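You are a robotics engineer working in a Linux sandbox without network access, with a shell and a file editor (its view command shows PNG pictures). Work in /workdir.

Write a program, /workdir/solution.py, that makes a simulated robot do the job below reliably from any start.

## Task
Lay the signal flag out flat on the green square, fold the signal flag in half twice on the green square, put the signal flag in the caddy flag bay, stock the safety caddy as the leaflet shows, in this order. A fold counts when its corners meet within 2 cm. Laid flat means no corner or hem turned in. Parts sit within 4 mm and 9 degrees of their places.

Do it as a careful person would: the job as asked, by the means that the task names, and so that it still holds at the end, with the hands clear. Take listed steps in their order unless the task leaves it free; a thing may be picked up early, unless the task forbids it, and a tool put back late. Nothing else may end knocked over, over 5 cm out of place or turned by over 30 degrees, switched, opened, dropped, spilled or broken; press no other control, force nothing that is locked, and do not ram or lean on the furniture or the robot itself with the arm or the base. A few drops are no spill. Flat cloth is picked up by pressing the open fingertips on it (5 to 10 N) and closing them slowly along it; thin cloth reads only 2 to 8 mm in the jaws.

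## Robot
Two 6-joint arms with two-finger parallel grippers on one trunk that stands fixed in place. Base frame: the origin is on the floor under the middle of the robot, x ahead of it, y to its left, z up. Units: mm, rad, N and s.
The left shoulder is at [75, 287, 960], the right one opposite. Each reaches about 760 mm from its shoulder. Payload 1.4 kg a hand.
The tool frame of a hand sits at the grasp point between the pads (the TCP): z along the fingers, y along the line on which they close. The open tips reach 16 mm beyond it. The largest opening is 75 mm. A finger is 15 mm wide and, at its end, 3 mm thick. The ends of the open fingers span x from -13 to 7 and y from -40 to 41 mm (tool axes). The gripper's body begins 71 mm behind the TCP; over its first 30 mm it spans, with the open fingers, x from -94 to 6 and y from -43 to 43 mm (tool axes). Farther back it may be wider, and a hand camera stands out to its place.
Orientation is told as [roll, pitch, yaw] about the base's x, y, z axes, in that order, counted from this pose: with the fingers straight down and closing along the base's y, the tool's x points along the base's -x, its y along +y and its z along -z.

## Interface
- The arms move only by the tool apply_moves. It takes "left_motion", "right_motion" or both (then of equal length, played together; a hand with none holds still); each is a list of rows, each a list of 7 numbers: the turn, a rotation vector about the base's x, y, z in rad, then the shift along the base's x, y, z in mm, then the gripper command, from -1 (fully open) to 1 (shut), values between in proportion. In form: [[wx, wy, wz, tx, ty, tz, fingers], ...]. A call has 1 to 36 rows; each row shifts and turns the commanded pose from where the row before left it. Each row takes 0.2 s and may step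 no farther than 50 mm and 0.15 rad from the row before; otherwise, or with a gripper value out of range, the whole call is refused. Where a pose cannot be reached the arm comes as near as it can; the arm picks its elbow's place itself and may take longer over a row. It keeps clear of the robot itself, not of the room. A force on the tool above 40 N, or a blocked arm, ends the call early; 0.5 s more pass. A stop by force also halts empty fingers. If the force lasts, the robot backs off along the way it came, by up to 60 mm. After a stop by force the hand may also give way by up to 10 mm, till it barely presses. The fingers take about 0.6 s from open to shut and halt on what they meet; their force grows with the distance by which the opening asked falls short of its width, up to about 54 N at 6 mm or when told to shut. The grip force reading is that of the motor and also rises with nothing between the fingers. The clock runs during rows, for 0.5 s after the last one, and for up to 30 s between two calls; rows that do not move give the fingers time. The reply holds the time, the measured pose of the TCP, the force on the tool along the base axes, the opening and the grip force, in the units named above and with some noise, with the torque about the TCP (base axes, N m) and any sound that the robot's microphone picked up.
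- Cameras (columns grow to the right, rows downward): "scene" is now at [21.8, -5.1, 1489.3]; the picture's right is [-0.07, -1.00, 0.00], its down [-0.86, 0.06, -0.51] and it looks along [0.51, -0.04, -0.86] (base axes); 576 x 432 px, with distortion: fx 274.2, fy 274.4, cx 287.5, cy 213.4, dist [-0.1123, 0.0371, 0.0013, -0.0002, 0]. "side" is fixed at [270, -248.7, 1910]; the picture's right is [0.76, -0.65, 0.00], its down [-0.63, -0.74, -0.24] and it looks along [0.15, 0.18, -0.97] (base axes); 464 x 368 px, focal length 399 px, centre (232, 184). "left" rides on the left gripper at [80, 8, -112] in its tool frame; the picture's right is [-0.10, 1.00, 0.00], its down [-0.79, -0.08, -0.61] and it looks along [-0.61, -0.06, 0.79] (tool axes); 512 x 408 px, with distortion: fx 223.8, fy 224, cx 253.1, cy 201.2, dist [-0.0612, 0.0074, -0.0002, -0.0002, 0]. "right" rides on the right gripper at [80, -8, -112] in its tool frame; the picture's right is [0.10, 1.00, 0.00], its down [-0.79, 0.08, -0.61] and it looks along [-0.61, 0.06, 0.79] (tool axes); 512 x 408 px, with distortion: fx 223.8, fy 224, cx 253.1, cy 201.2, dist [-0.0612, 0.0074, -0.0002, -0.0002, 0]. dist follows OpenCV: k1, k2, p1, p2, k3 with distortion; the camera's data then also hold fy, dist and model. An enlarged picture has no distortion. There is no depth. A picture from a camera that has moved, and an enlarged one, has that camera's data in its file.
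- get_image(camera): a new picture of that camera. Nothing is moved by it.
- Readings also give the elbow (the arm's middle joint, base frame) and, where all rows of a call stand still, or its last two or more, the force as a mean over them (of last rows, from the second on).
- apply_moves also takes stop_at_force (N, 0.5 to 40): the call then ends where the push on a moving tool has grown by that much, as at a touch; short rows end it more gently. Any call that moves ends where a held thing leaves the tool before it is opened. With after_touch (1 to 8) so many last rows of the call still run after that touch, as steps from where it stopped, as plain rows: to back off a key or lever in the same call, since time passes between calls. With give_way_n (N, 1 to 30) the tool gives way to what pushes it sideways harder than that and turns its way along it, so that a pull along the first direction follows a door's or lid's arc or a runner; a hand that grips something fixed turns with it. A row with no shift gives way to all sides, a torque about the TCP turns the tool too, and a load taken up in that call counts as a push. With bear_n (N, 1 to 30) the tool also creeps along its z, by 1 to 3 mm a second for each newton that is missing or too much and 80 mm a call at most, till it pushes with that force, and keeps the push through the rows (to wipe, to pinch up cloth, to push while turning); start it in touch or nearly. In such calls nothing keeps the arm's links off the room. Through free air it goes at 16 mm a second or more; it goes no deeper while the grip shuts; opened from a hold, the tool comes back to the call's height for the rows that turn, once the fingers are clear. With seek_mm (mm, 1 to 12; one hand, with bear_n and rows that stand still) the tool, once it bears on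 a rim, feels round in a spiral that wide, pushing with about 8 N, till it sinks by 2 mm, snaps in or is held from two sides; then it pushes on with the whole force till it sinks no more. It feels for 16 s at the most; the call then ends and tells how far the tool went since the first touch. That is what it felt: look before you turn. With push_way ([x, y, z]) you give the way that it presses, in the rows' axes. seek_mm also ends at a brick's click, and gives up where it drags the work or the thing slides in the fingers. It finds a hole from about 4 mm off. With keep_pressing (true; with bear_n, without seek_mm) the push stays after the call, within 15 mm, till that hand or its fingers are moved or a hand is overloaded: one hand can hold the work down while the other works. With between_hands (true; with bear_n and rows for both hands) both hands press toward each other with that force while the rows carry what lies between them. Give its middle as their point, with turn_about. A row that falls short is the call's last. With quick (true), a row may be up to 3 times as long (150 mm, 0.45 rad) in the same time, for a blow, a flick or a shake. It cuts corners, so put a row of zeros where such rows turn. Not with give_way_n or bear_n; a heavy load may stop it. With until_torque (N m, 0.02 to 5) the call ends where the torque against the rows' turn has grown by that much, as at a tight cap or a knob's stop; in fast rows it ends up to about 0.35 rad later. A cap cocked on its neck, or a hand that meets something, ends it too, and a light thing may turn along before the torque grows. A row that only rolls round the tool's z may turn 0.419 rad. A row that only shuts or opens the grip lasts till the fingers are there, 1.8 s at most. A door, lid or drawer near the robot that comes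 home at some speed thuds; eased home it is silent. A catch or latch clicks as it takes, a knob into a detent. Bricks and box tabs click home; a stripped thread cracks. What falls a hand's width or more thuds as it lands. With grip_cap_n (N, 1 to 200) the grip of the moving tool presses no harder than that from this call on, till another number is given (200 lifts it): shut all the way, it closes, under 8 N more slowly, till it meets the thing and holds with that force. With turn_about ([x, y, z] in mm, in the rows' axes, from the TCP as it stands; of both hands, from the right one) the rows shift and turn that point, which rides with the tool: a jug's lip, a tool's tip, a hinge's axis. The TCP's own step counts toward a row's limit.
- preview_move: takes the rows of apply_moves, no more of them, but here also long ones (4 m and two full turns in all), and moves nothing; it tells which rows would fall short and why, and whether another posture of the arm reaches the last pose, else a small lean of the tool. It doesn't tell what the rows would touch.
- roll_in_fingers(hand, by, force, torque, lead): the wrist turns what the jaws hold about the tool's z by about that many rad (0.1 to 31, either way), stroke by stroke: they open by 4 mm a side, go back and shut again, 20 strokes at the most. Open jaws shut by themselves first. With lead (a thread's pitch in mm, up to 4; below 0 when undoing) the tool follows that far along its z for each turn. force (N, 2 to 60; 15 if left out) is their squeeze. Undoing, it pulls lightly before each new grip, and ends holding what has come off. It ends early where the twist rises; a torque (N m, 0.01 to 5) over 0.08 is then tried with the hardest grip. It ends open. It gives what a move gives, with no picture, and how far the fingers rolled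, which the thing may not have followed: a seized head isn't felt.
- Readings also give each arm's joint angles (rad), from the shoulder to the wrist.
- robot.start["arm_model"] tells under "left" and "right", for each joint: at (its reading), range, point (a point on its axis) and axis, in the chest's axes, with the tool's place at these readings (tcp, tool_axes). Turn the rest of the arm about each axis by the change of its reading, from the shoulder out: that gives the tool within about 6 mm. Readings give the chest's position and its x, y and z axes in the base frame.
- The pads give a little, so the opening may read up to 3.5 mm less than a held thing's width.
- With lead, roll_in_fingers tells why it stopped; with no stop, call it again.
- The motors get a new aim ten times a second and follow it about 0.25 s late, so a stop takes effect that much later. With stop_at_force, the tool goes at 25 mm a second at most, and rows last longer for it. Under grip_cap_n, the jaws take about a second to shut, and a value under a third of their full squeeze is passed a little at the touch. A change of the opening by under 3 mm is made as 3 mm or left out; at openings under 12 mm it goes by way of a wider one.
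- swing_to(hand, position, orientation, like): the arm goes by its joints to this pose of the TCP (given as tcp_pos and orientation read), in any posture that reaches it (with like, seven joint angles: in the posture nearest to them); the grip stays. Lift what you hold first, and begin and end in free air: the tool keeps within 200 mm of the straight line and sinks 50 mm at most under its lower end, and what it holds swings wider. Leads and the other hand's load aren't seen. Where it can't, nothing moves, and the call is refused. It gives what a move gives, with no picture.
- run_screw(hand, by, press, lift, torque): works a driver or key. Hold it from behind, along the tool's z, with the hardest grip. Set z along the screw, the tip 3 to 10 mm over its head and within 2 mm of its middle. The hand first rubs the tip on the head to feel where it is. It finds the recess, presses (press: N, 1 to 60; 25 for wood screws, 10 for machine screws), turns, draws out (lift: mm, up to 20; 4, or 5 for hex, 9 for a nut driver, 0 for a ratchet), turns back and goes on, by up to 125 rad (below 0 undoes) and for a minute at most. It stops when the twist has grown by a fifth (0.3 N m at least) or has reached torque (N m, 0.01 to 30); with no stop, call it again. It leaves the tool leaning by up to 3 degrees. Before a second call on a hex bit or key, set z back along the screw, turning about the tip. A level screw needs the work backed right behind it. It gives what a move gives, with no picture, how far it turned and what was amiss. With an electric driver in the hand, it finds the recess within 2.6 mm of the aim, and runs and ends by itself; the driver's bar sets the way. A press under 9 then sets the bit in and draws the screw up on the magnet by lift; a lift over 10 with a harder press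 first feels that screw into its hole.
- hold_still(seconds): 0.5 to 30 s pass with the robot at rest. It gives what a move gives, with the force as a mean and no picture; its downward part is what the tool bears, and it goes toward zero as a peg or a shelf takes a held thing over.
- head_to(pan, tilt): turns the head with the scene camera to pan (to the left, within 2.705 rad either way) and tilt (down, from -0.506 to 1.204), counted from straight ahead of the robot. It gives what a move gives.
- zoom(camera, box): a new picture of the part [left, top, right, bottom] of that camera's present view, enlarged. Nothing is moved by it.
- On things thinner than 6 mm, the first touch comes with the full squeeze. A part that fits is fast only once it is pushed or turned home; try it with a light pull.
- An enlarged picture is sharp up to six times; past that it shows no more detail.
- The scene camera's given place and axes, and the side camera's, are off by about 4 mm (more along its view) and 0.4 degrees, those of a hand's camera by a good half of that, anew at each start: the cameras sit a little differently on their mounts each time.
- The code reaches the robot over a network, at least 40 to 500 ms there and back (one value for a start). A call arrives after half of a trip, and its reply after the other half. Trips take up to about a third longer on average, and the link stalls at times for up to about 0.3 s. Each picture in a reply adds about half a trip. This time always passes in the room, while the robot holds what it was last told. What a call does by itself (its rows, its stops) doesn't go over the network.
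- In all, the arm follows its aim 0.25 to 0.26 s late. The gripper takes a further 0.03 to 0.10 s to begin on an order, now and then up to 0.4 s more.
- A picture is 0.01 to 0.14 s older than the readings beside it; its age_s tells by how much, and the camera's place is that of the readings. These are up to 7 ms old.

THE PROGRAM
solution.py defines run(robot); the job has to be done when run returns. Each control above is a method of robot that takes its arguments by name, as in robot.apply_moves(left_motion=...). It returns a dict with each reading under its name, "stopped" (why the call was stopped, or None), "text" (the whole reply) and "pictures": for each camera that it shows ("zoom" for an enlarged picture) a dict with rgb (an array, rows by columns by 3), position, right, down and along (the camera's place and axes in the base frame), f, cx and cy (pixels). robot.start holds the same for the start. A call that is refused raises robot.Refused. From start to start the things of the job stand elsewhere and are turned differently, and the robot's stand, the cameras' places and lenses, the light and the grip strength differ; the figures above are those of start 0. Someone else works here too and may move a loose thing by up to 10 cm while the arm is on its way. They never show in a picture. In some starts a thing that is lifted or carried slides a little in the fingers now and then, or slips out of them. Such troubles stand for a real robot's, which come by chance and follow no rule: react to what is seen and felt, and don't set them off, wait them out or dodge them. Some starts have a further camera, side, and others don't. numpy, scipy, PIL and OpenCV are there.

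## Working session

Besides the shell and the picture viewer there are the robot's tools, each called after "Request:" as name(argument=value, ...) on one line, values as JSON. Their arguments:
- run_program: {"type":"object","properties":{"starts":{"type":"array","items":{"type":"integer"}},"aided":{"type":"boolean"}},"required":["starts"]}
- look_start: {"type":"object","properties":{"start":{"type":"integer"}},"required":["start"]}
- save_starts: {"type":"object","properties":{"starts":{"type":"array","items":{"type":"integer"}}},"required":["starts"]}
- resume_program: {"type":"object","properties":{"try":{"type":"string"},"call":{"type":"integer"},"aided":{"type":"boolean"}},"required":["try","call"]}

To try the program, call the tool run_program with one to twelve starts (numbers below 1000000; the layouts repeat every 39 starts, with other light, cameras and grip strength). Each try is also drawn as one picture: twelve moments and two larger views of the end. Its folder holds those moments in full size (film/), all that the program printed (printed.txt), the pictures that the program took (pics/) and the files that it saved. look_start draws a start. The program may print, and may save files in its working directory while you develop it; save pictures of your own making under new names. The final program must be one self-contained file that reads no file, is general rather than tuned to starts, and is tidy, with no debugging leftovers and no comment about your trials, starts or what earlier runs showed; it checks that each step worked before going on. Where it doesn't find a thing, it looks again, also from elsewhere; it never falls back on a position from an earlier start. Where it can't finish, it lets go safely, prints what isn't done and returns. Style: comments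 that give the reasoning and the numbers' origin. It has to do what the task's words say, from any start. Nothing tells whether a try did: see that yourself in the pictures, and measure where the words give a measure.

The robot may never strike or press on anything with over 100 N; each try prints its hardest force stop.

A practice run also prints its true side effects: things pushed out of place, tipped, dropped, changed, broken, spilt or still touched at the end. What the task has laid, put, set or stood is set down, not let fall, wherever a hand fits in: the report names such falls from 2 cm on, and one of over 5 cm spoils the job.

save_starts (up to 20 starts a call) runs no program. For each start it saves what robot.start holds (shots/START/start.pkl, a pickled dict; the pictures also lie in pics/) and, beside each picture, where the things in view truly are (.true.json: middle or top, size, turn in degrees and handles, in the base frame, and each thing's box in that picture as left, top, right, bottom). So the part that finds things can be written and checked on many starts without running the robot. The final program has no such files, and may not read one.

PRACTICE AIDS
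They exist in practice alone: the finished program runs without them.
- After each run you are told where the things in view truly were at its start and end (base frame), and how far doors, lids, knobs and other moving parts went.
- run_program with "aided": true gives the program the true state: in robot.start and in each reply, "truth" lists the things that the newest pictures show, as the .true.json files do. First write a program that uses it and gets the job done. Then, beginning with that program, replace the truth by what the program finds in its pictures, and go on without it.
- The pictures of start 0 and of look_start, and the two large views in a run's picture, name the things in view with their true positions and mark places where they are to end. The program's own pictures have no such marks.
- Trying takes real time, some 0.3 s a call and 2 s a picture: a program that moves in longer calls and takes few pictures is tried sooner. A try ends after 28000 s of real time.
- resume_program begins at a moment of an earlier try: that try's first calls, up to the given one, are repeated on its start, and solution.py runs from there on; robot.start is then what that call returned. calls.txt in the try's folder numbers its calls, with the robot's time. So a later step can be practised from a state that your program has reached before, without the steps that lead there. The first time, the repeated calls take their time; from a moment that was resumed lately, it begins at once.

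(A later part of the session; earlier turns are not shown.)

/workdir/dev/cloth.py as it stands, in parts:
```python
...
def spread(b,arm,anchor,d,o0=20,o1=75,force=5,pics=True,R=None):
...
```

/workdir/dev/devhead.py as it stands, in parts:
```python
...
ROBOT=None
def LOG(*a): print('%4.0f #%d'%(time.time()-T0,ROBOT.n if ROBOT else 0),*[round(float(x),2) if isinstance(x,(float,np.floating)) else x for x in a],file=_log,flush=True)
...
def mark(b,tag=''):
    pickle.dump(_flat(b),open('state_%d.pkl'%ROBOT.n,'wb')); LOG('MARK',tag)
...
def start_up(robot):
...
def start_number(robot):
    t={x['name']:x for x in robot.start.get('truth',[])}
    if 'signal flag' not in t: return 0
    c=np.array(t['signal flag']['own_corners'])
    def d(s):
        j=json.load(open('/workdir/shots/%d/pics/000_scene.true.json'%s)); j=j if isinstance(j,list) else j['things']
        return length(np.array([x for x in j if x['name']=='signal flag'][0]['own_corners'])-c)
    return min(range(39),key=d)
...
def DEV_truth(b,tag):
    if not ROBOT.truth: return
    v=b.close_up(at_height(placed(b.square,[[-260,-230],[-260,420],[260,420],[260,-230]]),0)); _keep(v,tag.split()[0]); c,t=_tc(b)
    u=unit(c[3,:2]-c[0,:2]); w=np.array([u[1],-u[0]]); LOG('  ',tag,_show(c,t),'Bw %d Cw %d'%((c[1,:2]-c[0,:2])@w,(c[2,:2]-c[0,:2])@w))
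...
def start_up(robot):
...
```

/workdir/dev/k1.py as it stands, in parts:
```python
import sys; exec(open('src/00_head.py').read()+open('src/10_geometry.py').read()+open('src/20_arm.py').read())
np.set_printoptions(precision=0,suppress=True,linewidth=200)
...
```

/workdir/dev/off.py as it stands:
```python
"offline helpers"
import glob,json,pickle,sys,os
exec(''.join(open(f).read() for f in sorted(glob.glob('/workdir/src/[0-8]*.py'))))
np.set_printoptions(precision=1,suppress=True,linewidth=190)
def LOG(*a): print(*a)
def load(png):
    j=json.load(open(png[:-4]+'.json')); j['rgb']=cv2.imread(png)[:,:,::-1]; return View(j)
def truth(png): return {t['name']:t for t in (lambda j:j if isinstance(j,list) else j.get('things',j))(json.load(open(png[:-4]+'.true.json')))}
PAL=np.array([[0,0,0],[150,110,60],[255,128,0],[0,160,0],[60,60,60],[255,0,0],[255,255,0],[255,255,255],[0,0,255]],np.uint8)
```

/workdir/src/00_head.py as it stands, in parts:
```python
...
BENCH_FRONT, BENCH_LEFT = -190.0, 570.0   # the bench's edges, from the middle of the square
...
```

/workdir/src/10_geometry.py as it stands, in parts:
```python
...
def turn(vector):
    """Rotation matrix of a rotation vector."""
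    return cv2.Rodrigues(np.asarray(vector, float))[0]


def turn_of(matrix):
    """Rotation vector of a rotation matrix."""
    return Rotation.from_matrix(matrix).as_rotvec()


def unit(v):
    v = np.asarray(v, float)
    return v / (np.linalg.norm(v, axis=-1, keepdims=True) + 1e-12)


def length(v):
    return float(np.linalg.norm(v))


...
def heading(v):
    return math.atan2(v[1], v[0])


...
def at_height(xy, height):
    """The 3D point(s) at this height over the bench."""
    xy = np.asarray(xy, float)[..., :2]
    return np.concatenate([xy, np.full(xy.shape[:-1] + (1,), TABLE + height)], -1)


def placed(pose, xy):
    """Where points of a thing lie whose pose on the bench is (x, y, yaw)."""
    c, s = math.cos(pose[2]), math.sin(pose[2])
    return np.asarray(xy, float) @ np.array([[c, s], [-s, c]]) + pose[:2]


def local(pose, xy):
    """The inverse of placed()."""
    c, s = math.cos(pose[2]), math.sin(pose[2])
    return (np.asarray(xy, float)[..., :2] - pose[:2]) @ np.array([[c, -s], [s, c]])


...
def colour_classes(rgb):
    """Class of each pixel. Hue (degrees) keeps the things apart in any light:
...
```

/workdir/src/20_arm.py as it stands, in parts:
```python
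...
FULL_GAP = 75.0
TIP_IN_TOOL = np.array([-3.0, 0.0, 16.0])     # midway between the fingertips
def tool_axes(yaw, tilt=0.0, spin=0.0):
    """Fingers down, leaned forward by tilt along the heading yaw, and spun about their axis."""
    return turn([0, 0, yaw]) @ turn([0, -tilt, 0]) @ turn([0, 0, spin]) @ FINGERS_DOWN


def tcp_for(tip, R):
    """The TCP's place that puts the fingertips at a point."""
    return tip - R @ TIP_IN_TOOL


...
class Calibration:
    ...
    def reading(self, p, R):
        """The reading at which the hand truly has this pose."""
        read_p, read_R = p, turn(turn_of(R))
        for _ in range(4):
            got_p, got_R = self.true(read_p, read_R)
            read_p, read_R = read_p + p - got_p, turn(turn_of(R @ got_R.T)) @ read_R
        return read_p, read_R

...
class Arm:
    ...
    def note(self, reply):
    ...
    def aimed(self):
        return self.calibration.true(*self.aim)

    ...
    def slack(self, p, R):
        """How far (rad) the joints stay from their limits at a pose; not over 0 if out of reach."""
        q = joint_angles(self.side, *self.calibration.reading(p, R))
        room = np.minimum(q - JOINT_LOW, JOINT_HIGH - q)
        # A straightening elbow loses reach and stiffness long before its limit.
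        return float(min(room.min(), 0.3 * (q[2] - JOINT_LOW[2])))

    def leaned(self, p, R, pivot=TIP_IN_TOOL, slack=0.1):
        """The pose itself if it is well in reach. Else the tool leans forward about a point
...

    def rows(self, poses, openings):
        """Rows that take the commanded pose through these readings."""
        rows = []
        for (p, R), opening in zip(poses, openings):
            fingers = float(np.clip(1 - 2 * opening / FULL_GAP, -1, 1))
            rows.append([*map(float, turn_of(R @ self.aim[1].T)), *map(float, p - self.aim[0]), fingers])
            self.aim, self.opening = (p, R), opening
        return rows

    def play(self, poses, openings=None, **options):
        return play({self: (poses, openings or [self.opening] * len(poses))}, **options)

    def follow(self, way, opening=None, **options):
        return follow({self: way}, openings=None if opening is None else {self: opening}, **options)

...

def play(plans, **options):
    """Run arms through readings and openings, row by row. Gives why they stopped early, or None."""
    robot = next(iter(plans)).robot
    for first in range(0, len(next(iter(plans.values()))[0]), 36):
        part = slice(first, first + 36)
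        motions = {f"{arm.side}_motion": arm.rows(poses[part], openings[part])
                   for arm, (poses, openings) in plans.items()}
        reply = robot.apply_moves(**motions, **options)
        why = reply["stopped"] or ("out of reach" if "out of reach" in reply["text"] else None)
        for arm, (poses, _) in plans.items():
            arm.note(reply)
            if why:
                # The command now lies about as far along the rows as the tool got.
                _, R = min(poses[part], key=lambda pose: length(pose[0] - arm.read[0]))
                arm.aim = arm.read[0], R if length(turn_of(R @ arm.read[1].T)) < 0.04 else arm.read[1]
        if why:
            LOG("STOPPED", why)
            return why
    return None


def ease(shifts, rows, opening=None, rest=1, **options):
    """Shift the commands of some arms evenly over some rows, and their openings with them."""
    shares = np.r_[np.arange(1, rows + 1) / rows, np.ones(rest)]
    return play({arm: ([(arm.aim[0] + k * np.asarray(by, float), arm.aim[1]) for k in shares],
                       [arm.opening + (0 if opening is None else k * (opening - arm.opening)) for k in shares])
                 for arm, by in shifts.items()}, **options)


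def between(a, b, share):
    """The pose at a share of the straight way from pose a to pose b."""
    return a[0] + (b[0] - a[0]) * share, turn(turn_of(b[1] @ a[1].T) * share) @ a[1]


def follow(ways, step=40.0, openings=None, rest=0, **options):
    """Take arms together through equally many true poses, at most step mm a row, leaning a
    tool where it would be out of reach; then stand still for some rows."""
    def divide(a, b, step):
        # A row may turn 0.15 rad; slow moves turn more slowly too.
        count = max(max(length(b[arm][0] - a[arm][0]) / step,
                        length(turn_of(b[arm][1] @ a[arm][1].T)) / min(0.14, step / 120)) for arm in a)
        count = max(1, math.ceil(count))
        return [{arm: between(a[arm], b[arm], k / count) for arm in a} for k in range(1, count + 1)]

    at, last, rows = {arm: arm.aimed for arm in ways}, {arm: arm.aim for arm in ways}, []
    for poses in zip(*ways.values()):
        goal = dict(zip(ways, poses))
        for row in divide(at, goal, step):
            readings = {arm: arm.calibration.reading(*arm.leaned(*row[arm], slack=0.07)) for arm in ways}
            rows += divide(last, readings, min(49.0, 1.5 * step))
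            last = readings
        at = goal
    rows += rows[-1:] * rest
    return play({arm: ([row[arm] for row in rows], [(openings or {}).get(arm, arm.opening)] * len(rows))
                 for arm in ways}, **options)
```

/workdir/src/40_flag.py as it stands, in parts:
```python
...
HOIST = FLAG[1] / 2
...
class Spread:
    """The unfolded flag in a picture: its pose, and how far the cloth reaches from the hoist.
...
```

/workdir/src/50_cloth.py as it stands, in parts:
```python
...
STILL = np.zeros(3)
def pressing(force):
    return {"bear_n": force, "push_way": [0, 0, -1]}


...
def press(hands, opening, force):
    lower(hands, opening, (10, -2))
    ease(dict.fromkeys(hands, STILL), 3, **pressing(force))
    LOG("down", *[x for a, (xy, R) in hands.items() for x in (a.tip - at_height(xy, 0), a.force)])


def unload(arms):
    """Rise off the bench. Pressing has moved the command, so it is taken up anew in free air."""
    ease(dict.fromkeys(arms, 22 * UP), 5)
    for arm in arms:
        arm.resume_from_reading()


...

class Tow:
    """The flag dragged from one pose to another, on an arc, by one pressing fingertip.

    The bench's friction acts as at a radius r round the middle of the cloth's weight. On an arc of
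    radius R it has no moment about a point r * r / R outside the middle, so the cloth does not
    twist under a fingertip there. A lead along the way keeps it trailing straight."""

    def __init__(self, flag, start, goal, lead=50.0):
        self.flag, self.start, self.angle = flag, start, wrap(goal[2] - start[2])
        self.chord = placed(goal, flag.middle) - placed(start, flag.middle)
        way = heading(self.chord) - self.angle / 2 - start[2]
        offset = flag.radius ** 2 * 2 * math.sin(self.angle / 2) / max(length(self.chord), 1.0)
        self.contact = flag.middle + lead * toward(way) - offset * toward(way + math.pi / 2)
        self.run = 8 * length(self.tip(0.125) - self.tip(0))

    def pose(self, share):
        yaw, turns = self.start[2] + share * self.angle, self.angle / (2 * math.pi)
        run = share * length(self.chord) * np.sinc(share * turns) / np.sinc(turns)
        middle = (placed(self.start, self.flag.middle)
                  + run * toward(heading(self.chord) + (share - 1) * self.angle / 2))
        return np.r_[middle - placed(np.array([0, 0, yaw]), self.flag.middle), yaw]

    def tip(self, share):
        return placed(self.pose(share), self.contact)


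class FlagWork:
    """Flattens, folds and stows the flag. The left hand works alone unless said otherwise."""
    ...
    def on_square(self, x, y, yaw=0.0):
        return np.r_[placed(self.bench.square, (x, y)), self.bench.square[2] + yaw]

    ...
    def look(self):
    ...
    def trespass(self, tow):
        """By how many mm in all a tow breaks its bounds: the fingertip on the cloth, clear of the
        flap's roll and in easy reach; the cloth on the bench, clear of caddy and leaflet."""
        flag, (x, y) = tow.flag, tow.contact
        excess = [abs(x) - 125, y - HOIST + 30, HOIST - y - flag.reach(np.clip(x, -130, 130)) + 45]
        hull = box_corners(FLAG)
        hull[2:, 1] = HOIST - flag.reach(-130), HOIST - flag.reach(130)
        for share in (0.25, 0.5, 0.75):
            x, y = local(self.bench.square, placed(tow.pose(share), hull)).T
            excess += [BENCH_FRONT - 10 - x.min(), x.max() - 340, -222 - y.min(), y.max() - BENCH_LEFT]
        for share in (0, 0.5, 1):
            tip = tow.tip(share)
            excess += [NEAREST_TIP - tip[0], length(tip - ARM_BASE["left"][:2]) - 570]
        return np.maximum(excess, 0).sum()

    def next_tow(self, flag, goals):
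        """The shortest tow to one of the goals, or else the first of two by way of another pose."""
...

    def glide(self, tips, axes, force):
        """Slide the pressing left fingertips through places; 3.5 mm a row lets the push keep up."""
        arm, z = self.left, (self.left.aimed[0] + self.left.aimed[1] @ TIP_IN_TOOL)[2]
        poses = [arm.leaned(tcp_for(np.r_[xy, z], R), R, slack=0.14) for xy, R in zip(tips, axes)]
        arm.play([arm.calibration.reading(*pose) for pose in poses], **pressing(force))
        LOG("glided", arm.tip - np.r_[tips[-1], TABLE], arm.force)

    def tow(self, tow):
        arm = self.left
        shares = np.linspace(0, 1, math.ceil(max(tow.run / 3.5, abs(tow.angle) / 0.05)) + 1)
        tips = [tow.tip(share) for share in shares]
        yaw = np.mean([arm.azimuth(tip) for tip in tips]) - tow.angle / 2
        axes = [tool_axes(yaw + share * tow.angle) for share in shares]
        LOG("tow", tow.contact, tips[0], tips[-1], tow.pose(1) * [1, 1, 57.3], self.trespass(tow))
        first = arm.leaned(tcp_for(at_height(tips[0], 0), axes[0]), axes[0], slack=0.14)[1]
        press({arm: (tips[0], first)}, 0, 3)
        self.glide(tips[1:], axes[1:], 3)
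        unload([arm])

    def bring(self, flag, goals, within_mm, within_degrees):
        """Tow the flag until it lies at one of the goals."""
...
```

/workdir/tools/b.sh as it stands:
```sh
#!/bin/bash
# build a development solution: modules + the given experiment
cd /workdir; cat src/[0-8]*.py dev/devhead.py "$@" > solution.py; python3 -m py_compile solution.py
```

View /workdir/v/m.png

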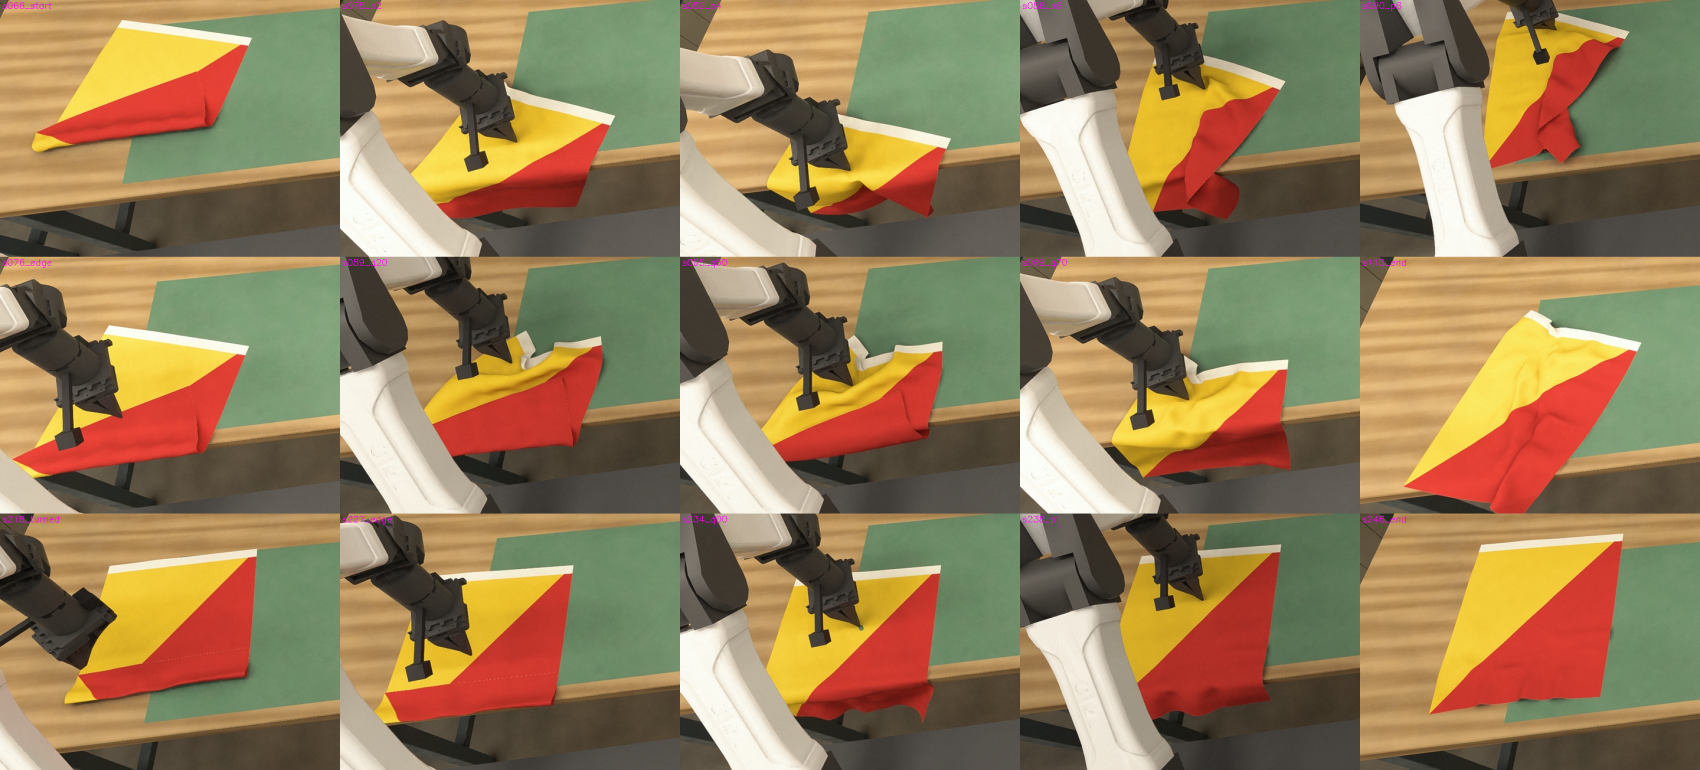

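```bash
cd /workdir; cp -r src dev/src_v1; python3 - <<'E'
import re
p='src/20_arm.py'; s=open(p).read()
old=s[s.index('def play(plans'):s.index('def ease(')]
new='''def between(a, b, share):
    """The pose at a share of the straight way from pose a to pose b."""
    return a[0] + (b[0] - a[0]) * share, turn(turn_of(b[1] @ a[1].T) * share) @ a[1]


def divide(a, b, step):
    """Rows that take some arms from poses a to poses b, at most step mm a row. A row may
    turn 0.15 rad; slow moves turn more slowly too."""
    count = max(max(length(b[arm][0] - a[arm][0]) / step,
                    length(turn_of(b[arm][1] @ a[arm][1].T)) / min(0.14, step / 120)) for arm in a)
    count = max(1, math.ceil(count))
    return [{arm: between(a[arm], b[arm], k / count) for arm in a} for k in range(1, count + 1)]


def play(plans, longest=49.0, **options):
    """Run arms together through their readings and openings, {arm: (poses, openings)}.
    Gives why they stopped early, or None."""
    rows, last = [], {arm: arm.aim for arm in plans}
    for k in range(len(next(iter(plans.values()))[0])):
        goal = {arm: poses[k] for arm, (poses, _) in plans.items()}
        rows += [{arm: (row[arm], plans[arm][1][k]) for arm in plans} for row in divide(last, goal, longest)]
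        last = goal
    for first in range(0, len(rows), 36):
        part = rows[first:first + 36]
        motions = {f"{arm.side}_motion": [arm.row(*row[arm]) for row in part] for arm in plans}
        reply = next(iter(plans)).robot.apply_moves(**motions, **options)
        why = reply["stopped"] or ("out of reach" if "out of reach" in reply["text"] else None)
        for arm in plans:
            arm.note(reply)
            if why:
                # The command now lies about as far along the rows as the tool got.
                _, R = min((row[arm][0] for row in part), key=lambda pose: length(pose[0] - arm.read[0]))
                arm.aim = arm.read[0], R if length(turn_of(R @ arm.read[1].T)) < 0.04 else arm.read[1]
        if why:
            LOG("STOPPED", why)
            return why
    return None


'''
s=s.replace(old,new)
s=s[:s.rindex('def between(')]+'''def follow(ways, step=40.0, openings=None, rest=0, **options):
    """Take arms together through equally many true poses, at most step mm a row, leaning a
    tool where it would be out of reach; then stand still for some rows."""
    at, rows = {arm: arm.aimed for arm in ways}, []
    for poses in zip(*ways.values()):
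        goal = dict(zip(ways, poses))
        rows += [{arm: arm.calibration.reading(*arm.leaned(*row[arm], slack=0.07)) for arm in ways}
                 for row in divide(at, goal, step)]
        at = goal
    rows += rows[-1:] * rest
    return play({arm: ([row[arm] for row in rows], [(openings or {}).get(arm, arm.opening)] * len(rows))
                 for arm in ways}, longest=min(49.0, 1.5 * step), **options)


'''
old=s[s.index('    def rows(self'):s.index('    def play(self')]
s=s.replace(old,'''    def row(self, pose, opening):
        """The row that takes the commanded pose to this reading."""
        (p, R), fingers = pose, np.clip(1 - 2 * opening / FULL_GAP, -1, 1)
        row = [*turn_of(R @ self.aim[1].T), *(p - self.aim[0]), fingers]
        self.aim, self.opening = pose, opening
        return [float(value) for value in row]

''')
open(p,'w').write(s)

p='src/50_cloth.py'; s=open(p).read()
old=s[s.index('    def glide(self'):s.index('    def tow(self')]
s=s.replace(old,'')
s=s.replace('''class Tow:''','''def glide(ways, force):
    """Slide pressing fingertips along {arm: [(xy, axes), ...]}, a place a row."""
    plans = {}
    for arm, way in ways.items():
        z = (arm.aimed[0] + arm.aimed[1] @ TIP_IN_TOOL)[2]
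        poses = [arm.calibration.reading(*arm.leaned(tcp_for(np.r_[xy, z], R), R, slack=0.14)) for xy, R in way]
        plans[arm] = poses, [arm.opening] * len(poses)
    why = play(plans, **pressing(force))
    LOG("glided", *[x for arm, way in ways.items() for x in (arm.tip - at_height(way[-1][0], 0), arm.force)])
    return why


class Tow:''')
s=s.replace("        self.glide(tips[1:], axes[1:], 3)","        glide({arm: list(zip(tips, axes))[1:]}, 3)")
s=s.replace("BENCH_FRONT - 10 - x.min()","BENCH_FRONT - 70 - x.min()")
open(p,'w').write(s)
E
cat > dev/two.py <<'E'
class Pair:
    "two pressing fingertips that move the flag"
    def __init__(s,w,pose,contacts,yaws,force=4,opening=0):
        s.w,s.pose,s.contacts,s.force=w,np.array(pose),{a:np.array(c,float) for a,c in contacts.items()},force
        s.yaws={a:yaws[a]-pose[2] for a in contacts}
        press({a:(xy,a.leaned(tcp_for(at_height(xy,0),R),R,slack=.14)[1]) for a,(xy,R) in s.at(s.pose).items()},opening,force)
    def at(s,pose,wide=0):
        a,b=s.contacts.values(); d=unit(a-b)
        return {arm:(placed(pose,c+k*wide*d/2),tool_axes(pose[2]+s.yaws[arm])) for (arm,c),k in zip(s.contacts.items(),(1,-1))}
    def ok(s,pose):
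        for a,(xy,R) in s.at(pose).items():
            p,Q=a.leaned(tcp_for(at_height(xy,0),R),R,slack=.14)
            if -Q[2,2]<math.cos(math.radians(42)) or a.slack(p,Q)<.14: return False
        return True
    def to(s,pose,wide=0,step=3.5):
        pose=np.array(pose); n=math.ceil(max(length(s.at(pose)[a][0]-s.at(s.pose)[a][0]) for a in s.contacts)/step+.01)
        rows=[s.at(s.pose+(pose-s.pose)*k/n,wide*min(1,k/8)) for k in range(1,n+1)]
        if wide: s.contacts={a:local(pose,xy) for a,(xy,_) in rows[-1].items()}
        s.pose=pose; return glide({a:[r[a] for r in rows] for a in s.contacts},s.force)
    def wait(s,n=4): ease(dict.fromkeys(s.contacts,STILL),n,**pressing(s.force))
    def off(s): unload(list(s.contacts))
E
cat > dev/e104.py <<'E'
def run(robot):
    n=start_number(robot); b=start_up(robot); LOG('start',n); mark(b,'ready'); w=FlagWork(b); L,R=b.left,b.right
    skew=(0,-12,-23)[n%3]; pre=(290,235)[n//3%2]; K=(35,60)[n//6%2]; wide=(0,6)[n%2]
    LOG('VARIANT skew',skew,'pre',pre,'K',K,'wide',wide)
    yaw=math.radians(-90+skew); Y=-40
    def pose_for(own,x,yaw):   # own point at x from the square's middle
        return w.on_square(x-placed(np.array([0,0,yaw]),own)[0],Y,yaw)
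    try:
        flag=w.look()
        flag=w.bring(flag,[pose_for((0,HOIST-pre),BENCH_FRONT,yaw)],25,8); mark(b,'edge')
        P=Pair(w,flag.pose,{L:(-125,HOIST-K),R:(125,HOIST-K)},{L:-.5,R:.7}); DEV_truth(b,'down')
        C=(62,HOIST-103)
        for more in (70,30,10,-8):
            P.to(pose_for(C,BENCH_FRONT+more,yaw),wide=wide if more==70 else 0); P.wait(); DEV_truth(b,'push%d'%more)
            if more<=30 and ROBOT.truth['signal flag']['own_corners'][2][2]<560: break
        mark(b,'hung'); P.wait(8)
        for x in (-200,-110,-30,20):
            goal=w.on_square(x,Y,-math.pi/2)
            while not P.ok(goal): goal[0]-=10
            if goal[0]>P.pose[0]+5: P.to(goal); DEV_truth(b,'pull%d'%(goal[0]-b.square[0]))
        P.off(); flag=w.look(); mark(b,'dropped')
    except Failed as e: LOG('FAILED',e)
E
sed -i 's#cat src/\[0-8\]\*.py dev/devhead.py#cat src/[0-8]*.py dev/devhead.py dev/two.py#' tools/b.sh; tools/b.sh dev/e104.py
cat > dev/t1.py <<'E'
exec(open('/workdir/dev/off.py').read())
import pickle
class A: pass
def DEV_spread(*a): pass
for s in range(0,12):
    d,tr=pickle.load(open(sorted(glob.glob('/workdir/runs/116_start%d/s*spread.pkl'%s))[0],'rb')); f=sorted(glob.glob('/workdir/runs/116_start%d/s*spread.png'%s))[0]
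    v=object.__new__(View); vars(v).update(d); v.rgb=np.ascontiguousarray(cv2.imread(f)[:,:,::-1]); v.classes=colour_classes(v.rgb); v.smooth=cv2.GaussianBlur(v.rgb.astype(np.float32),(0,0),.7)
    c=np.array(tr['signal flag']['own_corners']); u=unit(c[3,:2]-c[0,:2]); rough=np.r_[(c[0,:2]+c[3,:2])/2+HOIST*np.array([u[1],-u[0]]),heading(u)]
    flag=Spread(v,rough); b=A(); b.square=np.r_[tr['green square']['top'][:2],0]; b.left=b.right=None; w=FlagWork(b)
    skew=(0,-12,-23)[s%3]; pre=(290,235)[s//3%2]; yaw=math.radians(-90+skew)
    goal=w.on_square(BENCH_FRONT-placed(np.array([0,0,yaw]),(0,HOIST-pre))[0],-40,yaw)
    out=[]
    for k in range(3):
        t=w.next_tow(flag,[goal]); flag.pose=t.pose(1); out.append('%s c%s tr%.0f run%.0f'%(np.round((flag.pose-b.square)*[1,1,57.3]),np.round(t.contact),w.trespass(t),t.run))
        if length(flag.pose-goal)<1: break
    print(s,b.square[:2],' | '.join(out))
E
python3 dev/t1.py
```

```text
0 [485. 215.] [-41.  36. -42.] c[-114.   28.] tr0 run191 | [-90. -40. -90.] c[92. 68.] tr0 run189
1 [435. 265.] [-34.  45. -51.] c[-96. -24.] tr0 run202 | [ -93.  -40. -102.] c[79. 73.] tr0 run203
2 [385.  65.] [-40.  98. -52.] c[-102.   -1.] tr0 run247 | [ -98.  -40. -113.] c[63. 75.] tr0 run260
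3 [385. 165.] [-34. 130. -43.] c[-108.    8.] tr0 run188 | [-146.  -40.  -90.] c[56. 21.] tr3 run257
4 [385. 215.] [-57. 116. -48.] c[-103.    1.] tr0 run216 | [-146.  -40. -102.] c[62. 45.] tr0 run257
5 [485. 165.] [-71.  62. -61.] c[-66. -56.] tr0 run205 | [-149.  -40. -113.] c[68. 67.] tr0 run219
6 [435. 115.] [-34.  49. -44.] c[-116.    4.] tr0 run180 | [-90. -40. -90.] c[81. 54.] tr0 run186
7 [485.  65.] [-61.  68. -54.] c[-108.  -55.] tr0 run190 | [ -93.  -40. -102.] c[62. 82.] tr0 run203
8 [435. 265.] [ 47.   2. -50.] c[-103.  156.] tr0 run255 | [ -98.  -40. -113.] c[84. 12.] tr0 run252
9 [435. 215.] [  4.  59. -44.] c[-122.   -6.] tr0 run180 | [-146.  -40.  -90.] c[55. -0.] tr1 run227
10 [435. 165.] [-67.  84. -49.] c[-75. -61.] tr0 run206 | [-146.  -40. -102.] c[68. 52.] tr1 run232
11 [385. 165.] [-61.  99. -61.] c[-77. -18.] tr0 run229 | [-149.  -40. -113.] c[60. 57.] tr0 run246
```

Request:
run_program(starts=[0,1,2,3,4,5,6,7,8,9,10,11], aided=true)

```text
start 0: the program ran to its end; ended at 301 s after 137 calls; force stops 0; side effects: none; picture: runs/117_start0/film.png
truly, at the start (base frame, mm): signal flag middle [485.0, 176.0, 743.0], its own corners [[326.0, 320.0, 740.0], [334.0, 25.0, 740.0], [550.0, 239.0, 741.0], [629.0, 351.0, 740.0]], 74% lying open; green square top [485.0, 215.0, 740.0], turned -90.0 degrees; caddy flag bay top [437.0, -135.0, 744.0], turned -90.0 degrees; signal horn middle [485.0, -342.0, 804.0], turned 43.0 degrees; flashlight middle [572.0, -547.0, 797.0], turned 57.0 degrees; spare plug tube middle [487.0, -420.0, 790.0], turned -137.0 degrees; shear pin tube middle [365.0, -455.0, 775.0], turned -53.0 degrees; large bung middle [425.0, -474.0, 782.0], turned 18.0 degrees; medium bung middle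 [553.0, -440.0, 776.0], turned -125.0 degrees; small bung middle [420.0, -359.0, 770.0], turned -109.0 degrees; patch tub middle [360.0, -324.0, 778.0], turned -177.0 degrees; safety caddy middle [500.0, -135.0, 760.0], turned -90.0 degrees
truly, at the end (base frame, mm): signal flag middle [525.0, 175.0, 746.0], its own corners [[647.0, 311.0, 752.0], [390.0, 323.0, 740.0], [589.0, 102.0, 771.0], [663.0, 50.0, 745.0]], 55% lying open; green square top [485.0, 215.0, 740.0], turned -90.0 degrees; caddy flag bay top [437.0, -135.0, 744.0], turned -90.0 degrees; signal horn middle [485.0, -342.0, 804.0], turned 43.0 degrees; flashlight middle [572.0, -547.0, 797.0], turned 57.0 degrees; spare plug tube middle [487.0, -420.0, 790.0], turned -137.0 degrees; shear pin tube middle [365.0, -455.0, 775.0], turned -53.0 degrees; large bung middle [425.0, -474.0, 782.0], turned 18.0 degrees; medium bung middle [553.0, -440.0, 776.0], turned -125.0 degrees; small bung middle [420.0, -359.0, 770.0], turned -109.0 degrees; patch tub middle [360.0, -324.0, 778.0], turned -177.0 degrees

start 1: the program ran to its end; ended at 229 s after 116 calls; force stops 0; side effects: none; picture: runs/117_start1/film.png
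truly, at the start (base frame, mm): signal flag middle [489.0, 249.0, 743.0], its own corners [[344.0, 408.0, 740.0], [324.0, 111.0, 740.0], [559.0, 306.0, 741.0], [649.0, 409.0, 740.0]], 73% lying open; green square top [435.0, 265.0, 740.0], turned -90.0 degrees; caddy flag bay top [387.0, -85.0, 744.0], turned -90.0 degrees; signal horn middle [485.0, -509.0, 804.0], turned 178.0 degrees; flashlight middle [275.0, -406.0, 797.0], turned 103.0 degrees; spare plug tube middle [461.0, -387.0, 790.0], turned 80.0 degrees; shear pin tube middle [460.0, -247.0, 775.0], turned -164.0 degrees; large bung middle [327.0, -320.0, 782.0], turned -122.0 degrees; medium bung middle [579.0, -302.0, 776.0], turned 136.0 degrees; small bung middle [466.0, -294.0, 770.0], turned 91.0 degrees; patch tub middle [374.0, -451.0, 778.0], turned 118.0 degrees; safety caddy middle [450.0, -85.0, 760.0], turned -90.0 degrees
truly, at the end (base frame, mm): signal flag middle [473.0, 231.0, 745.0], its own corners [[604.0, 369.0, 741.0], [350.0, 394.0, 740.0], [534.0, 152.0, 750.0], [609.0, 94.0, 747.0]], 59% lying open; green square top [435.0, 265.0, 740.0], turned -90.0 degrees; caddy flag bay top [387.0, -85.0, 744.0], turned -90.0 degrees; signal horn middle [485.0, -509.0, 804.0], turned 178.0 degrees; flashlight middle [275.0, -406.0, 797.0], turned 103.0 degrees; spare plug tube middle [461.0, -387.0, 790.0], turned 80.0 degrees; shear pin tube middle [460.0, -247.0, 775.0], turned -164.0 degrees; large bung middle [327.0, -320.0, 782.0], turned -122.0 degrees; medium bung middle [579.0, -302.0, 776.0], turned 136.0 degrees; small bung middle [466.0, -294.0, 770.0], turned 91.0 degrees; patch tub middle [374.0, -451.0, 778.0], turned 118.0 degrees

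start 2: the program ran to its end; ended at 249 s after 118 calls; force stops 0; side effects: none; picture: runs/117_start2/film.png
truly, at the start (base frame, mm): signal flag middle [428.0, 57.0, 743.0], its own corners [[264.0, 194.0, 740.0], [284.0, -101.0, 740.0], [491.0, 122.0, 741.0], [566.0, 237.0, 740.0]], 74% lying open; green square top [385.0, 65.0, 740.0], turned -90.0 degrees; caddy flag bay top [337.0, -285.0, 744.0], turned -90.0 degrees; signal horn middle [250.0, -458.0, 804.0], turned -14.0 degrees; flashlight middle [541.0, -605.0, 797.0], turned -105.0 degrees; spare plug tube middle [340.0, -595.0, 790.0], turned -40.0 degrees; shear pin tube middle [330.0, -531.0, 775.0], turned -87.0 degrees; large bung middle [409.0, -502.0, 782.0], turned 150.0 degrees; medium bung middle [264.0, -550.0, 776.0], turned -42.0 degrees; small bung middle [307.0, -648.0, 770.0], turned -138.0 degrees; patch tub middle [590.0, -459.0, 778.0], turned -33.0 degrees; safety caddy middle [400.0, -285.0, 760.0], turned -90.0 degrees
truly, at the end (base frame, mm): signal flag middle [408.0, 26.0, 742.0], its own corners [[582.0, 174.0, 746.0], [231.0, 182.0, 741.0], [219.0, -122.0, 740.0], [584.0, -104.0, 741.0]], 94% lying open; green square top [385.0, 65.0, 740.0], turned -90.0 degrees; caddy flag bay top [337.0, -285.0, 744.0], turned -90.0 degrees; signal horn middle [250.0, -458.0, 804.0], turned -14.0 degrees; flashlight middle [541.0, -605.0, 797.0], turned -105.0 degrees; spare plug tube middle [340.0, -595.0, 790.0], turned -40.0 degrees; shear pin tube middle [330.0, -531.0, 775.0], turned -87.0 degrees; large bung middle [409.0, -502.0, 782.0], turned 150.0 degrees; medium bung middle [264.0, -550.0, 776.0], turned -42.0 degrees; small bung middle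 [307.0, -648.0, 770.0], turned -138.0 degrees; patch tub middle [590.0, -459.0, 778.0], turned -33.0 degrees

start 3: the program ran to its end; ended at 248 s after 117 calls; force stops 0; side effects: none; picture: runs/117_start3/film.png
truly, at the start (base frame, mm): signal flag middle [406.0, 226.0, 743.0], its own corners [[251.0, 374.0, 740.0], [252.0, 78.0, 740.0], [474.0, 287.0, 741.0], [555.0, 397.0, 740.0]], 74% lying open; green square top [385.0, 165.0, 740.0], turned -90.0 degrees; caddy flag bay top [337.0, -185.0, 744.0], turned -90.0 degrees; signal horn middle [493.0, -414.0, 804.0], turned 88.0 degrees; flashlight middle [448.0, -586.0, 797.0], turned -145.0 degrees; spare plug tube middle [548.0, -353.0, 790.0], turned 94.0 degrees; shear pin tube middle [284.0, -476.0, 775.0], turned -75.0 degrees; large bung middle [541.0, -500.0, 782.0], turned 78.0 degrees; medium bung middle [476.0, -497.0, 776.0], turned 87.0 degrees; small bung middle [401.0, -454.0, 770.0], turned -171.0 degrees; patch tub middle [411.0, -380.0, 778.0], turned 134.0 degrees; safety caddy middle [400.0, -185.0, 760.0], turned -90.0 degrees
truly, at the end (base frame, mm): signal flag middle [429.0, 122.0, 745.0], its own corners [[570.0, 268.0, 746.0], [228.0, 238.0, 765.0], [470.0, 82.0, 741.0], [585.0, -13.0, 740.0]], 67% lying open; green square top [385.0, 165.0, 740.0], turned -90.0 degrees; caddy flag bay top [337.0, -185.0, 744.0], turned -90.0 degrees; signal horn middle [493.0, -414.0, 804.0], turned 88.0 degrees; flashlight middle [448.0, -586.0, 797.0], turned -145.0 degrees; spare plug tube middle [548.0, -353.0, 790.0], turned 94.0 degrees; shear pin tube middle [284.0, -476.0, 775.0], turned -75.0 degrees; large bung middle [541.0, -500.0, 782.0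], turned 78.0 degrees; medium bung middle [476.0, -497.0, 776.0], turned 87.0 degrees; small bung middle [401.0, -454.0, 770.0], turned -171.0 degrees; patch tub middle [411.0, -380.0, 778.0], turned 134.0 degrees

start 4: the program ran to its end; ended at 231 s after 114 calls; force stops 0; side effects: none; picture: runs/117_start4/film.png
truly, at the start (base frame, mm): signal flag middle [405.0, 248.0, 743.0], its own corners [[246.0, 393.0, 740.0], [254.0, 97.0, 740.0], [471.0, 311.0, 741.0], [550.0, 422.0, 740.0]], 74% lying open; green square top [385.0, 215.0, 740.0], turned -90.0 degrees; caddy flag bay top [337.0, -135.0, 744.0], turned -90.0 degrees; signal horn middle [478.0, -419.0, 804.0], turned -173.0 degrees; flashlight middle [479.0, -318.0, 797.0], turned -49.0 degrees; spare plug tube middle [236.0, -500.0, 790.0], turned 112.0 degrees; shear pin tube middle [384.0, -419.0, 775.0], turned 0.0 degrees; large bung middle [574.0, -480.0, 782.0], turned -177.0 degrees; medium bung middle [289.0, -308.0, 776.0], turned 157.0 degrees; small bung middle [307.0, -451.0, 770.0], turned -119.0 degrees; patch tub middle [355.0, -307.0, 778.0], turned 51.0 degrees; safety caddy middle [400.0, -135.0, 760.0], turned -90.0 degrees
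truly, at the end (base frame, mm): signal flag middle [405.0, 173.0, 741.0], its own corners [[582.0, 320.0, 740.0], [215.0, 320.0, 740.0], [223.0, 15.0, 740.0], [589.0, 34.0, 749.0]], 96% lying open; green square top [385.0, 215.0, 740.0], turned -90.0 degrees; caddy flag bay top [337.0, -135.0, 744.0], turned -90.0 degrees; signal horn middle [478.0, -419.0, 804.0], turned -173.0 degrees; flashlight middle [479.0, -318.0, 797.0], turned -49.0 degrees; spare plug tube middle [236.0, -500.0, 790.0], turned 112.0 degrees; shear pin tube middle [384.0, -419.0, 775.0], turned 0.0 degrees; large bung middle [574.0, -480.0, 782.0], turned -177.0 degrees; medium bung middle [289.0, -308.0, 776.0], turned 157.0 degrees; small bung middle [307.0, -451.0, 770.0], turned -119.0 degrees; patch tub middle [355.0, -307.0, 778.0], turned 51.0 degrees

start 5: the program ran to its end; ended at 250 s after 117 calls; force stops 0; side effects: none; picture: runs/117_start5/film.png
truly, at the start (base frame, mm): signal flag middle [524.0, 188.0, 743.0], its own corners [[407.0, 367.0, 740.0], [340.0, 80.0, 740.0], [604.0, 232.0, 741.0], [708.0, 321.0, 740.0]], 74% lying open; green square top [485.0, 165.0, 740.0], turned -90.0 degrees; caddy flag bay top [437.0, -185.0, 744.0], turned -90.0 degrees; signal horn middle [344.0, -497.0, 804.0], turned -89.0 degrees; flashlight middle [675.0, -384.0, 797.0], turned -139.0 degrees; spare plug tube middle [553.0, -406.0, 790.0], turned -67.0 degrees; shear pin tube middle [603.0, -505.0, 775.0], turned 167.0 degrees; large bung middle [472.0, -405.0, 782.0], turned -118.0 degrees; medium bung middle [529.0, -502.0, 776.0], turned 10.0 degrees; small bung middle [347.0, -372.0, 770.0], turned 57.0 degrees; patch tub middle [699.0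, -532.0, 778.0], turned 63.0 degrees; safety caddy middle [500.0, -185.0, 760.0], turned -90.0 degrees
truly, at the end (base frame, mm): signal flag middle [518.0, 119.0, 741.0], its own corners [[691.0, 263.0, 740.0], [331.0, 265.0, 740.0], [337.0, -40.0, 740.0], [691.0, -1.0, 740.0]], 94% lying open; green square top [485.0, 165.0, 740.0], turned -90.0 degrees; caddy flag bay top [437.0, -185.0, 744.0], turned -90.0 degrees; signal horn middle [344.0, -497.0, 804.0], turned -89.0 degrees; flashlight middle [675.0, -384.0, 797.0], turned -139.0 degrees; spare plug tube middle [553.0, -406.0, 790.0], turned -67.0 degrees; shear pin tube middle [603.0, -505.0, 775.0], turned 167.0 degrees; large bung middle [472.0, -405.0, 782.0], turned -118.0 degrees; medium bung middle [529.0, -502.0, 776.0], turned 10.0 degrees; small bung middle [347.0, -372.0, 770.0], turned 57.0 degrees; patch tub middle [699.0, -532.0, 778.0], turned 63.0 degrees

start 6: the program ran to its end; ended at 226 s after 116 calls; force stops 0; side effects: none; picture: runs/117_start6/film.png
truly, at the start (base frame, mm): signal flag middle [449.0, 106.0, 743.0], its own corners [[302.0, 263.0, 740.0], [287.0, -33.0, 740.0], [520.0, 163.0, 741.0], [607.0, 268.0, 740.0]], 74% lying open; green square top [435.0, 115.0, 740.0], turned -90.0 degrees; caddy flag bay top [387.0, -235.0, 744.0], turned -90.0 degrees; signal horn middle [546.0, -601.0, 804.0], turned 3.0 degrees; flashlight middle [245.0, -379.0, 797.0], turned -29.0 degrees; spare plug tube middle [536.0, -460.0, 790.0], turned -33.0 degrees; shear pin tube middle [303.0, -458.0, 775.0], turned -100.0 degrees; large bung middle [566.0, -530.0, 782.0], turned 43.0 degrees; medium bung middle [330.0, -405.0, 776.0], turned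 -78.0 degrees; small bung middle [456.0, -439.0, 770.0], turned 122.0 degrees; patch tub middle [369.0, -501.0, 778.0], turned 18.0 degrees; safety caddy middle [450.0, -235.0, 760.0], turned -90.0 degrees
truly, at the end (base frame, mm): signal flag middle [485.0, 78.0, 745.0], its own corners [[634.0, 222.0, 740.0], [295.0, 201.0, 770.0], [530.0, 24.0, 752.0], [637.0, -68.0, 740.0]], 67% lying open; green square top [435.0, 115.0, 740.0], turned -90.0 degrees; caddy flag bay top [387.0, -235.0, 744.0], turned -90.0 degrees; signal horn middle [546.0, -601.0, 804.0], turned 3.0 degrees; flashlight middle [245.0, -379.0, 797.0], turned -29.0 degrees; spare plug tube middle [536.0, -460.0, 790.0], turned -33.0 degrees; shear pin tube middle [303.0, -458.0, 775.0], turned -100.0 degrees; large bung middle [566.0, -530.0, 782.0], turned 43.0 degrees; medium bung middle [330.0, -405.0, 776.0], turned -78.0 degrees; small bung middle [456.0, -439.0, 770.0], turned 122.0 degrees; patch tub middle [369.0, -501.0, 778.0], turned 18.0 degrees

start 7: the program ran to its end; ended at 242 s after 116 calls; force stops 0; side effects: none; picture: runs/117_start7/film.png
truly, at the start (base frame, mm): signal flag middle [488.0, 92.0, 743.0], its own corners [[359.0, 263.0, 740.0], [312.0, -29.0, 740.0], [565.0, 141.0, 741.0], [663.0, 236.0, 740.0]], 73% lying open; green square top [485.0, 65.0, 740.0], turned -90.0 degrees; caddy flag bay top [437.0, -285.0, 744.0], turned -90.0 degrees; signal horn middle [487.0, -545.0, 804.0], turned 176.0 degrees; flashlight middle [694.0, -443.0, 797.0], turned -169.0 degrees; spare plug tube middle [342.0, -532.0, 790.0], turned 60.0 degrees; shear pin tube middle [525.0, -719.0, 775.0], turned 115.0 degrees; large bung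 middle [433.0, -471.0, 782.0], turned -46.0 degrees; medium bung middle [572.0, -475.0, 776.0], turned -57.0 degrees; small bung middle [466.0, -609.0, 770.0], turned 148.0 degrees; patch tub middle [586.0, -557.0, 778.0], turned 58.0 degrees
truly, at the end (base frame, mm): signal flag middle [547.0, 31.0, 744.0], its own corners [[671.0, 169.0, 740.0], [438.0, 198.0, 740.0], [592.0, -62.0, 748.0], [688.0, -113.0, 740.0]], 60% lying open; green square top [485.0, 65.0, 740.0], turned -90.0 degrees; caddy flag bay top [437.0, -285.0, 744.0], turned -90.0 degrees; signal horn middle [487.0, -545.0, 804.0], turned 176.0 degrees; flashlight middle [694.0, -443.0, 797.0], turned -169.0 degrees; spare plug tube middle [342.0, -532.0, 790.0], turned 60.0 degrees; shear pin tube middle [525.0, -719.0, 775.0], turned 115.0 degrees; large bung middle [433.0, -471.0, 782.0], turned -46.0 degrees; medium bung middle [572.0, -475.0, 776.0], turned -57.0 degrees; small bung middle [466.0, -609.0, 770.0], turned 148.0 degrees; patch tub middle [586.0, -557.0, 778.0], turned 58.0 degrees

start 8: the program ran to its end; ended at 235 s after 118 calls; force stops 0; side effects: none; picture: runs/117_start8/film.png
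truly, at the start (base frame, mm): signal flag middle [432.0, 244.0, 743.0], its own corners [[259.0, 370.0, 740.0], [298.0, 78.0, 740.0], [492.0, 313.0, 741.0], [557.0, 432.0, 740.0]], 74% lying open; green square top [435.0, 265.0, 740.0], turned -90.0 degrees; caddy flag bay top [387.0, -85.0, 744.0], turned -90.0 degrees; signal horn middle [760.0, -279.0, 804.0], turned 140.0 degrees; flashlight middle [442.0, -398.0, 797.0], turned 173.0 degrees; spare plug tube middle [348.0, -430.0, 790.0], turned -127.0 degrees; shear pin tube middle [545.0, -348.0, 775.0], turned 41.0 degrees; large bung middle [366.0, -329.0, 782.0], turned 138.0 degrees; medium bung middle [458.0, -341.0, 776.0], turned -82.0 degrees; small bung middle [294.0, -288.0, 770.0], turned 55.0 degrees; patch tub middle [295.0, -370.0, 778.0], turned 179.0 degrees; safety caddy middle [450.0, -85.0, 760.0], turned -90.0 degrees
truly, at the end (base frame, mm): signal flag middle [480.0, 233.0, 744.0], its own corners [[627.0, 372.0, 741.0], [355.0, 391.0, 740.0], [536.0, 147.0, 746.0], [626.0, 108.0, 740.0]], 64% lying open; green square top [435.0, 265.0, 740.0], turned -90.0 degrees; caddy flag bay top [387.0, -85.0, 744.0], turned -90.0 degrees; signal horn middle [760.0, -279.0, 804.0], turned 140.0 degrees; flashlight middle [442.0, -398.0, 797.0], turned 173.0 degrees; spare plug tube middle [348.0, -430.0, 790.0], turned -127.0 degrees; shear pin tube middle [545.0, -348.0, 775.0], turned 41.0 degrees; large bung middle [366.0, -329.0, 782.0], turned 138.0 degrees; medium bung middle [458.0, -341.0, 776.0], turned -82.0 degrees; small bung middle [294.0, -288.0, 770.0], turned 55.0 degrees; patch tub middle [295.0, -370.0, 778.0], turned 179.0 degrees

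start 9: the program ran to its end; ended at 221 s after 116 calls; force stops 0; side effects: none; picture: runs/117_start9/film.png
truly, at the start (base frame, mm): signal flag middle [480.0, 224.0, 743.0], its own corners [[330.0, 377.0, 740.0], [321.0, 81.0, 740.0], [550.0, 282.0, 741.0], [635.0, 389.0, 740.0]], 74% lying open; green square top [435.0, 215.0, 740.0], turned -90.0 degrees; caddy flag bay top [387.0, -135.0, 744.0], turned -90.0 degrees; signal horn middle [344.0, -391.0, 804.0], turned 115.0 degrees; flashlight middle [591.0, -375.0, 797.0], turned -27.0 degrees; spare plug tube middle [465.0, -376.0, 790.0], turned -173.0 degrees; shear pin tube middle [260.0, -338.0, 775.0], turned 173.0 degrees; large bung middle [388.0, -304.0, 782.0], turned -103.0 degrees; medium bung middle [588.0, -483.0, 776.0], turned -137.0 degrees; small bung middle [331.0, -307.0, 770.0], turned 122.0 degrees; patch tub middle [486.0, -307.0, 778.0], turned 159.0 degrees; safety caddy middle [450.0, -135.0, 760.0], turned -90.0 degrees
truly, at the end (base frame, mm): signal flag middle [460.0, 166.0, 742.0], its own corners [[622.0, 318.0, 740.0], [268.0, 298.0, 740.0], [285.0, 20.0, 740.0], [631.0, 31.0, 740.0]], 88% lying open; green square top [435.0, 215.0, 740.0], turned -90.0 degrees; caddy flag bay top [387.0, -135.0, 744.0], turned -90.0 degrees; signal horn middle [344.0, -391.0, 804.0], turned 115.0 degrees; flashlight middle [591.0, -375.0, 797.0], turned -27.0 degrees; spare plug tube middle [465.0, -376.0, 790.0], turned -173.0 degrees; shear pin tube middle [260.0, -338.0, 775.0], turned 173.0 degrees; large bung middle [388.0, -304.0, 782.0], turned -103.0 degrees; medium bung middle [588.0, -483.0, 776.0], turned -137.0 degrees; small bung middle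 [331.0, -307.0, 770.0], turned 122.0 degrees; patch tub middle [486.0, -307.0, 778.0], turned 159.0 degrees

start 10: the program ran to its end; ended at 244 s after 114 calls; force stops 0; side effects: none; picture: runs/117_start10/film.png
truly, at the start (base frame, mm): signal flag middle [473.0, 227.0, 743.0], its own corners [[319.0, 375.0, 740.0], [318.0, 80.0, 740.0], [541.0, 288.0, 741.0], [624.0, 396.0, 740.0]], 73% lying open; green square top [435.0, 165.0, 740.0], turned -90.0 degrees; caddy flag bay top [387.0, -185.0, 744.0], turned -90.0 degrees; signal horn middle [525.0, -440.0, 804.0], turned 0.0 degrees; flashlight middle [356.0, -448.0, 797.0], turned 126.0 degrees; spare plug tube middle [431.0, -448.0, 790.0], turned 119.0 degrees; shear pin tube middle [318.0, -338.0, 775.0], turned -179.0 degrees; large bung middle [446.0, -568.0, 782.0], turned -8.0 degrees; medium bung middle [274.0, -394.0, 776.0], turned -152.0 degrees; small bung middle [475.0, -355.0, 770.0], turned -168.0 degrees; patch tub middle [551.0, -362.0, 778.0], turned 156.0 degrees; safety caddy middle [450.0, -185.0, 760.0], turned -90.0 degrees
truly, at the end (base frame, mm): signal flag middle [465.0, 128.0, 741.0], its own corners [[634.0, 269.0, 752.0], [286.0, 280.0, 740.0], [286.0, -25.0, 740.0], [620.0, -22.0, 740.0]], 90% lying open; green square top [435.0, 165.0, 740.0], turned -90.0 degrees; caddy flag bay top [387.0, -185.0, 744.0], turned -90.0 degrees; signal horn middle [525.0, -440.0, 804.0], turned 0.0 degrees; flashlight middle [356.0, -448.0, 797.0], turned 126.0 degrees; spare plug tube middle [431.0, -448.0, 790.0], turned 119.0 degrees; shear pin tube middle [318.0, -338.0, 775.0], turned -179.0 degrees; large bung middle [446.0, -568.0, 782.0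], turned -8.0 degrees; medium bung middle [274.0, -394.0, 776.0], turned -152.0 degrees; small bung middle [475.0, -355.0, 770.0], turned -168.0 degrees; patch tub middle [551.0, -362.0, 778.0], turned 156.0 degrees

start 11: the program ran to its end; ended at 224 s after 116 calls; force stops 0; side effects: none; picture: runs/117_start11/film.png
truly, at the start (base frame, mm): signal flag middle [449.0, 167.0, 743.0], its own corners [[329.0, 345.0, 740.0], [266.0, 57.0, 740.0], [529.0, 211.0, 741.0], [631.0, 302.0, 740.0]], 74% lying open; green square top [385.0, 165.0, 740.0], turned -90.0 degrees; caddy flag bay top [337.0, -185.0, 744.0], turned -90.0 degrees; signal horn middle [652.0, -438.0, 804.0], turned -76.0 degrees; flashlight middle [303.0, -545.0, 797.0], turned 157.0 degrees; spare plug tube middle [480.0, -347.0, 790.0], turned -63.0 degrees; shear pin tube middle [485.0, -452.0, 775.0], turned 175.0 degrees; large bung middle [409.0, -369.0, 782.0], turned -14.0 degrees; medium bung middle [535.0, -413.0, 776.0], turned -122.0 degrees; small bung middle [323.0, -487.0, 770.0], turned 9.0 degrees; patch tub middle [228.0, -357.0, 778.0], turned -52.0 degrees; safety caddy middle [400.0, -185.0, 760.0], turned -90.0 degrees
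truly, at the end (base frame, mm): signal flag middle [408.0, 120.0, 741.0], its own corners [[584.0, 265.0, 740.0], [217.0, 260.0, 740.0], [235.0, -44.0, 740.0], [581.0, 0.0, 740.0]], 94% lying open; green square top [385.0, 165.0, 740.0], turned -90.0 degrees; caddy flag bay top [337.0, -185.0, 744.0], turned -90.0 degrees; signal horn middle [652.0, -438.0, 804.0], turned -76.0 degrees; flashlight middle [303.0, -545.0, 797.0], turned 157.0 degrees; spare plug tube middle [480.0, -347.0, 790.0], turned -63.0 degrees; shear pin tube middle [485.0, -452.0, 775.0], turned 175.0 degrees; large bung middle [409.0, -369.0, 782.0], turned -14.0 degrees; medium bung middle [535.0, -413.0, 776.0], turned -122.0 degrees; small bung middle [323.0, -487.0, 770.0], turned 9.0 degrees; patch tub middle [228.0, -357.0, 778.0], turned -52.0 degrees
```

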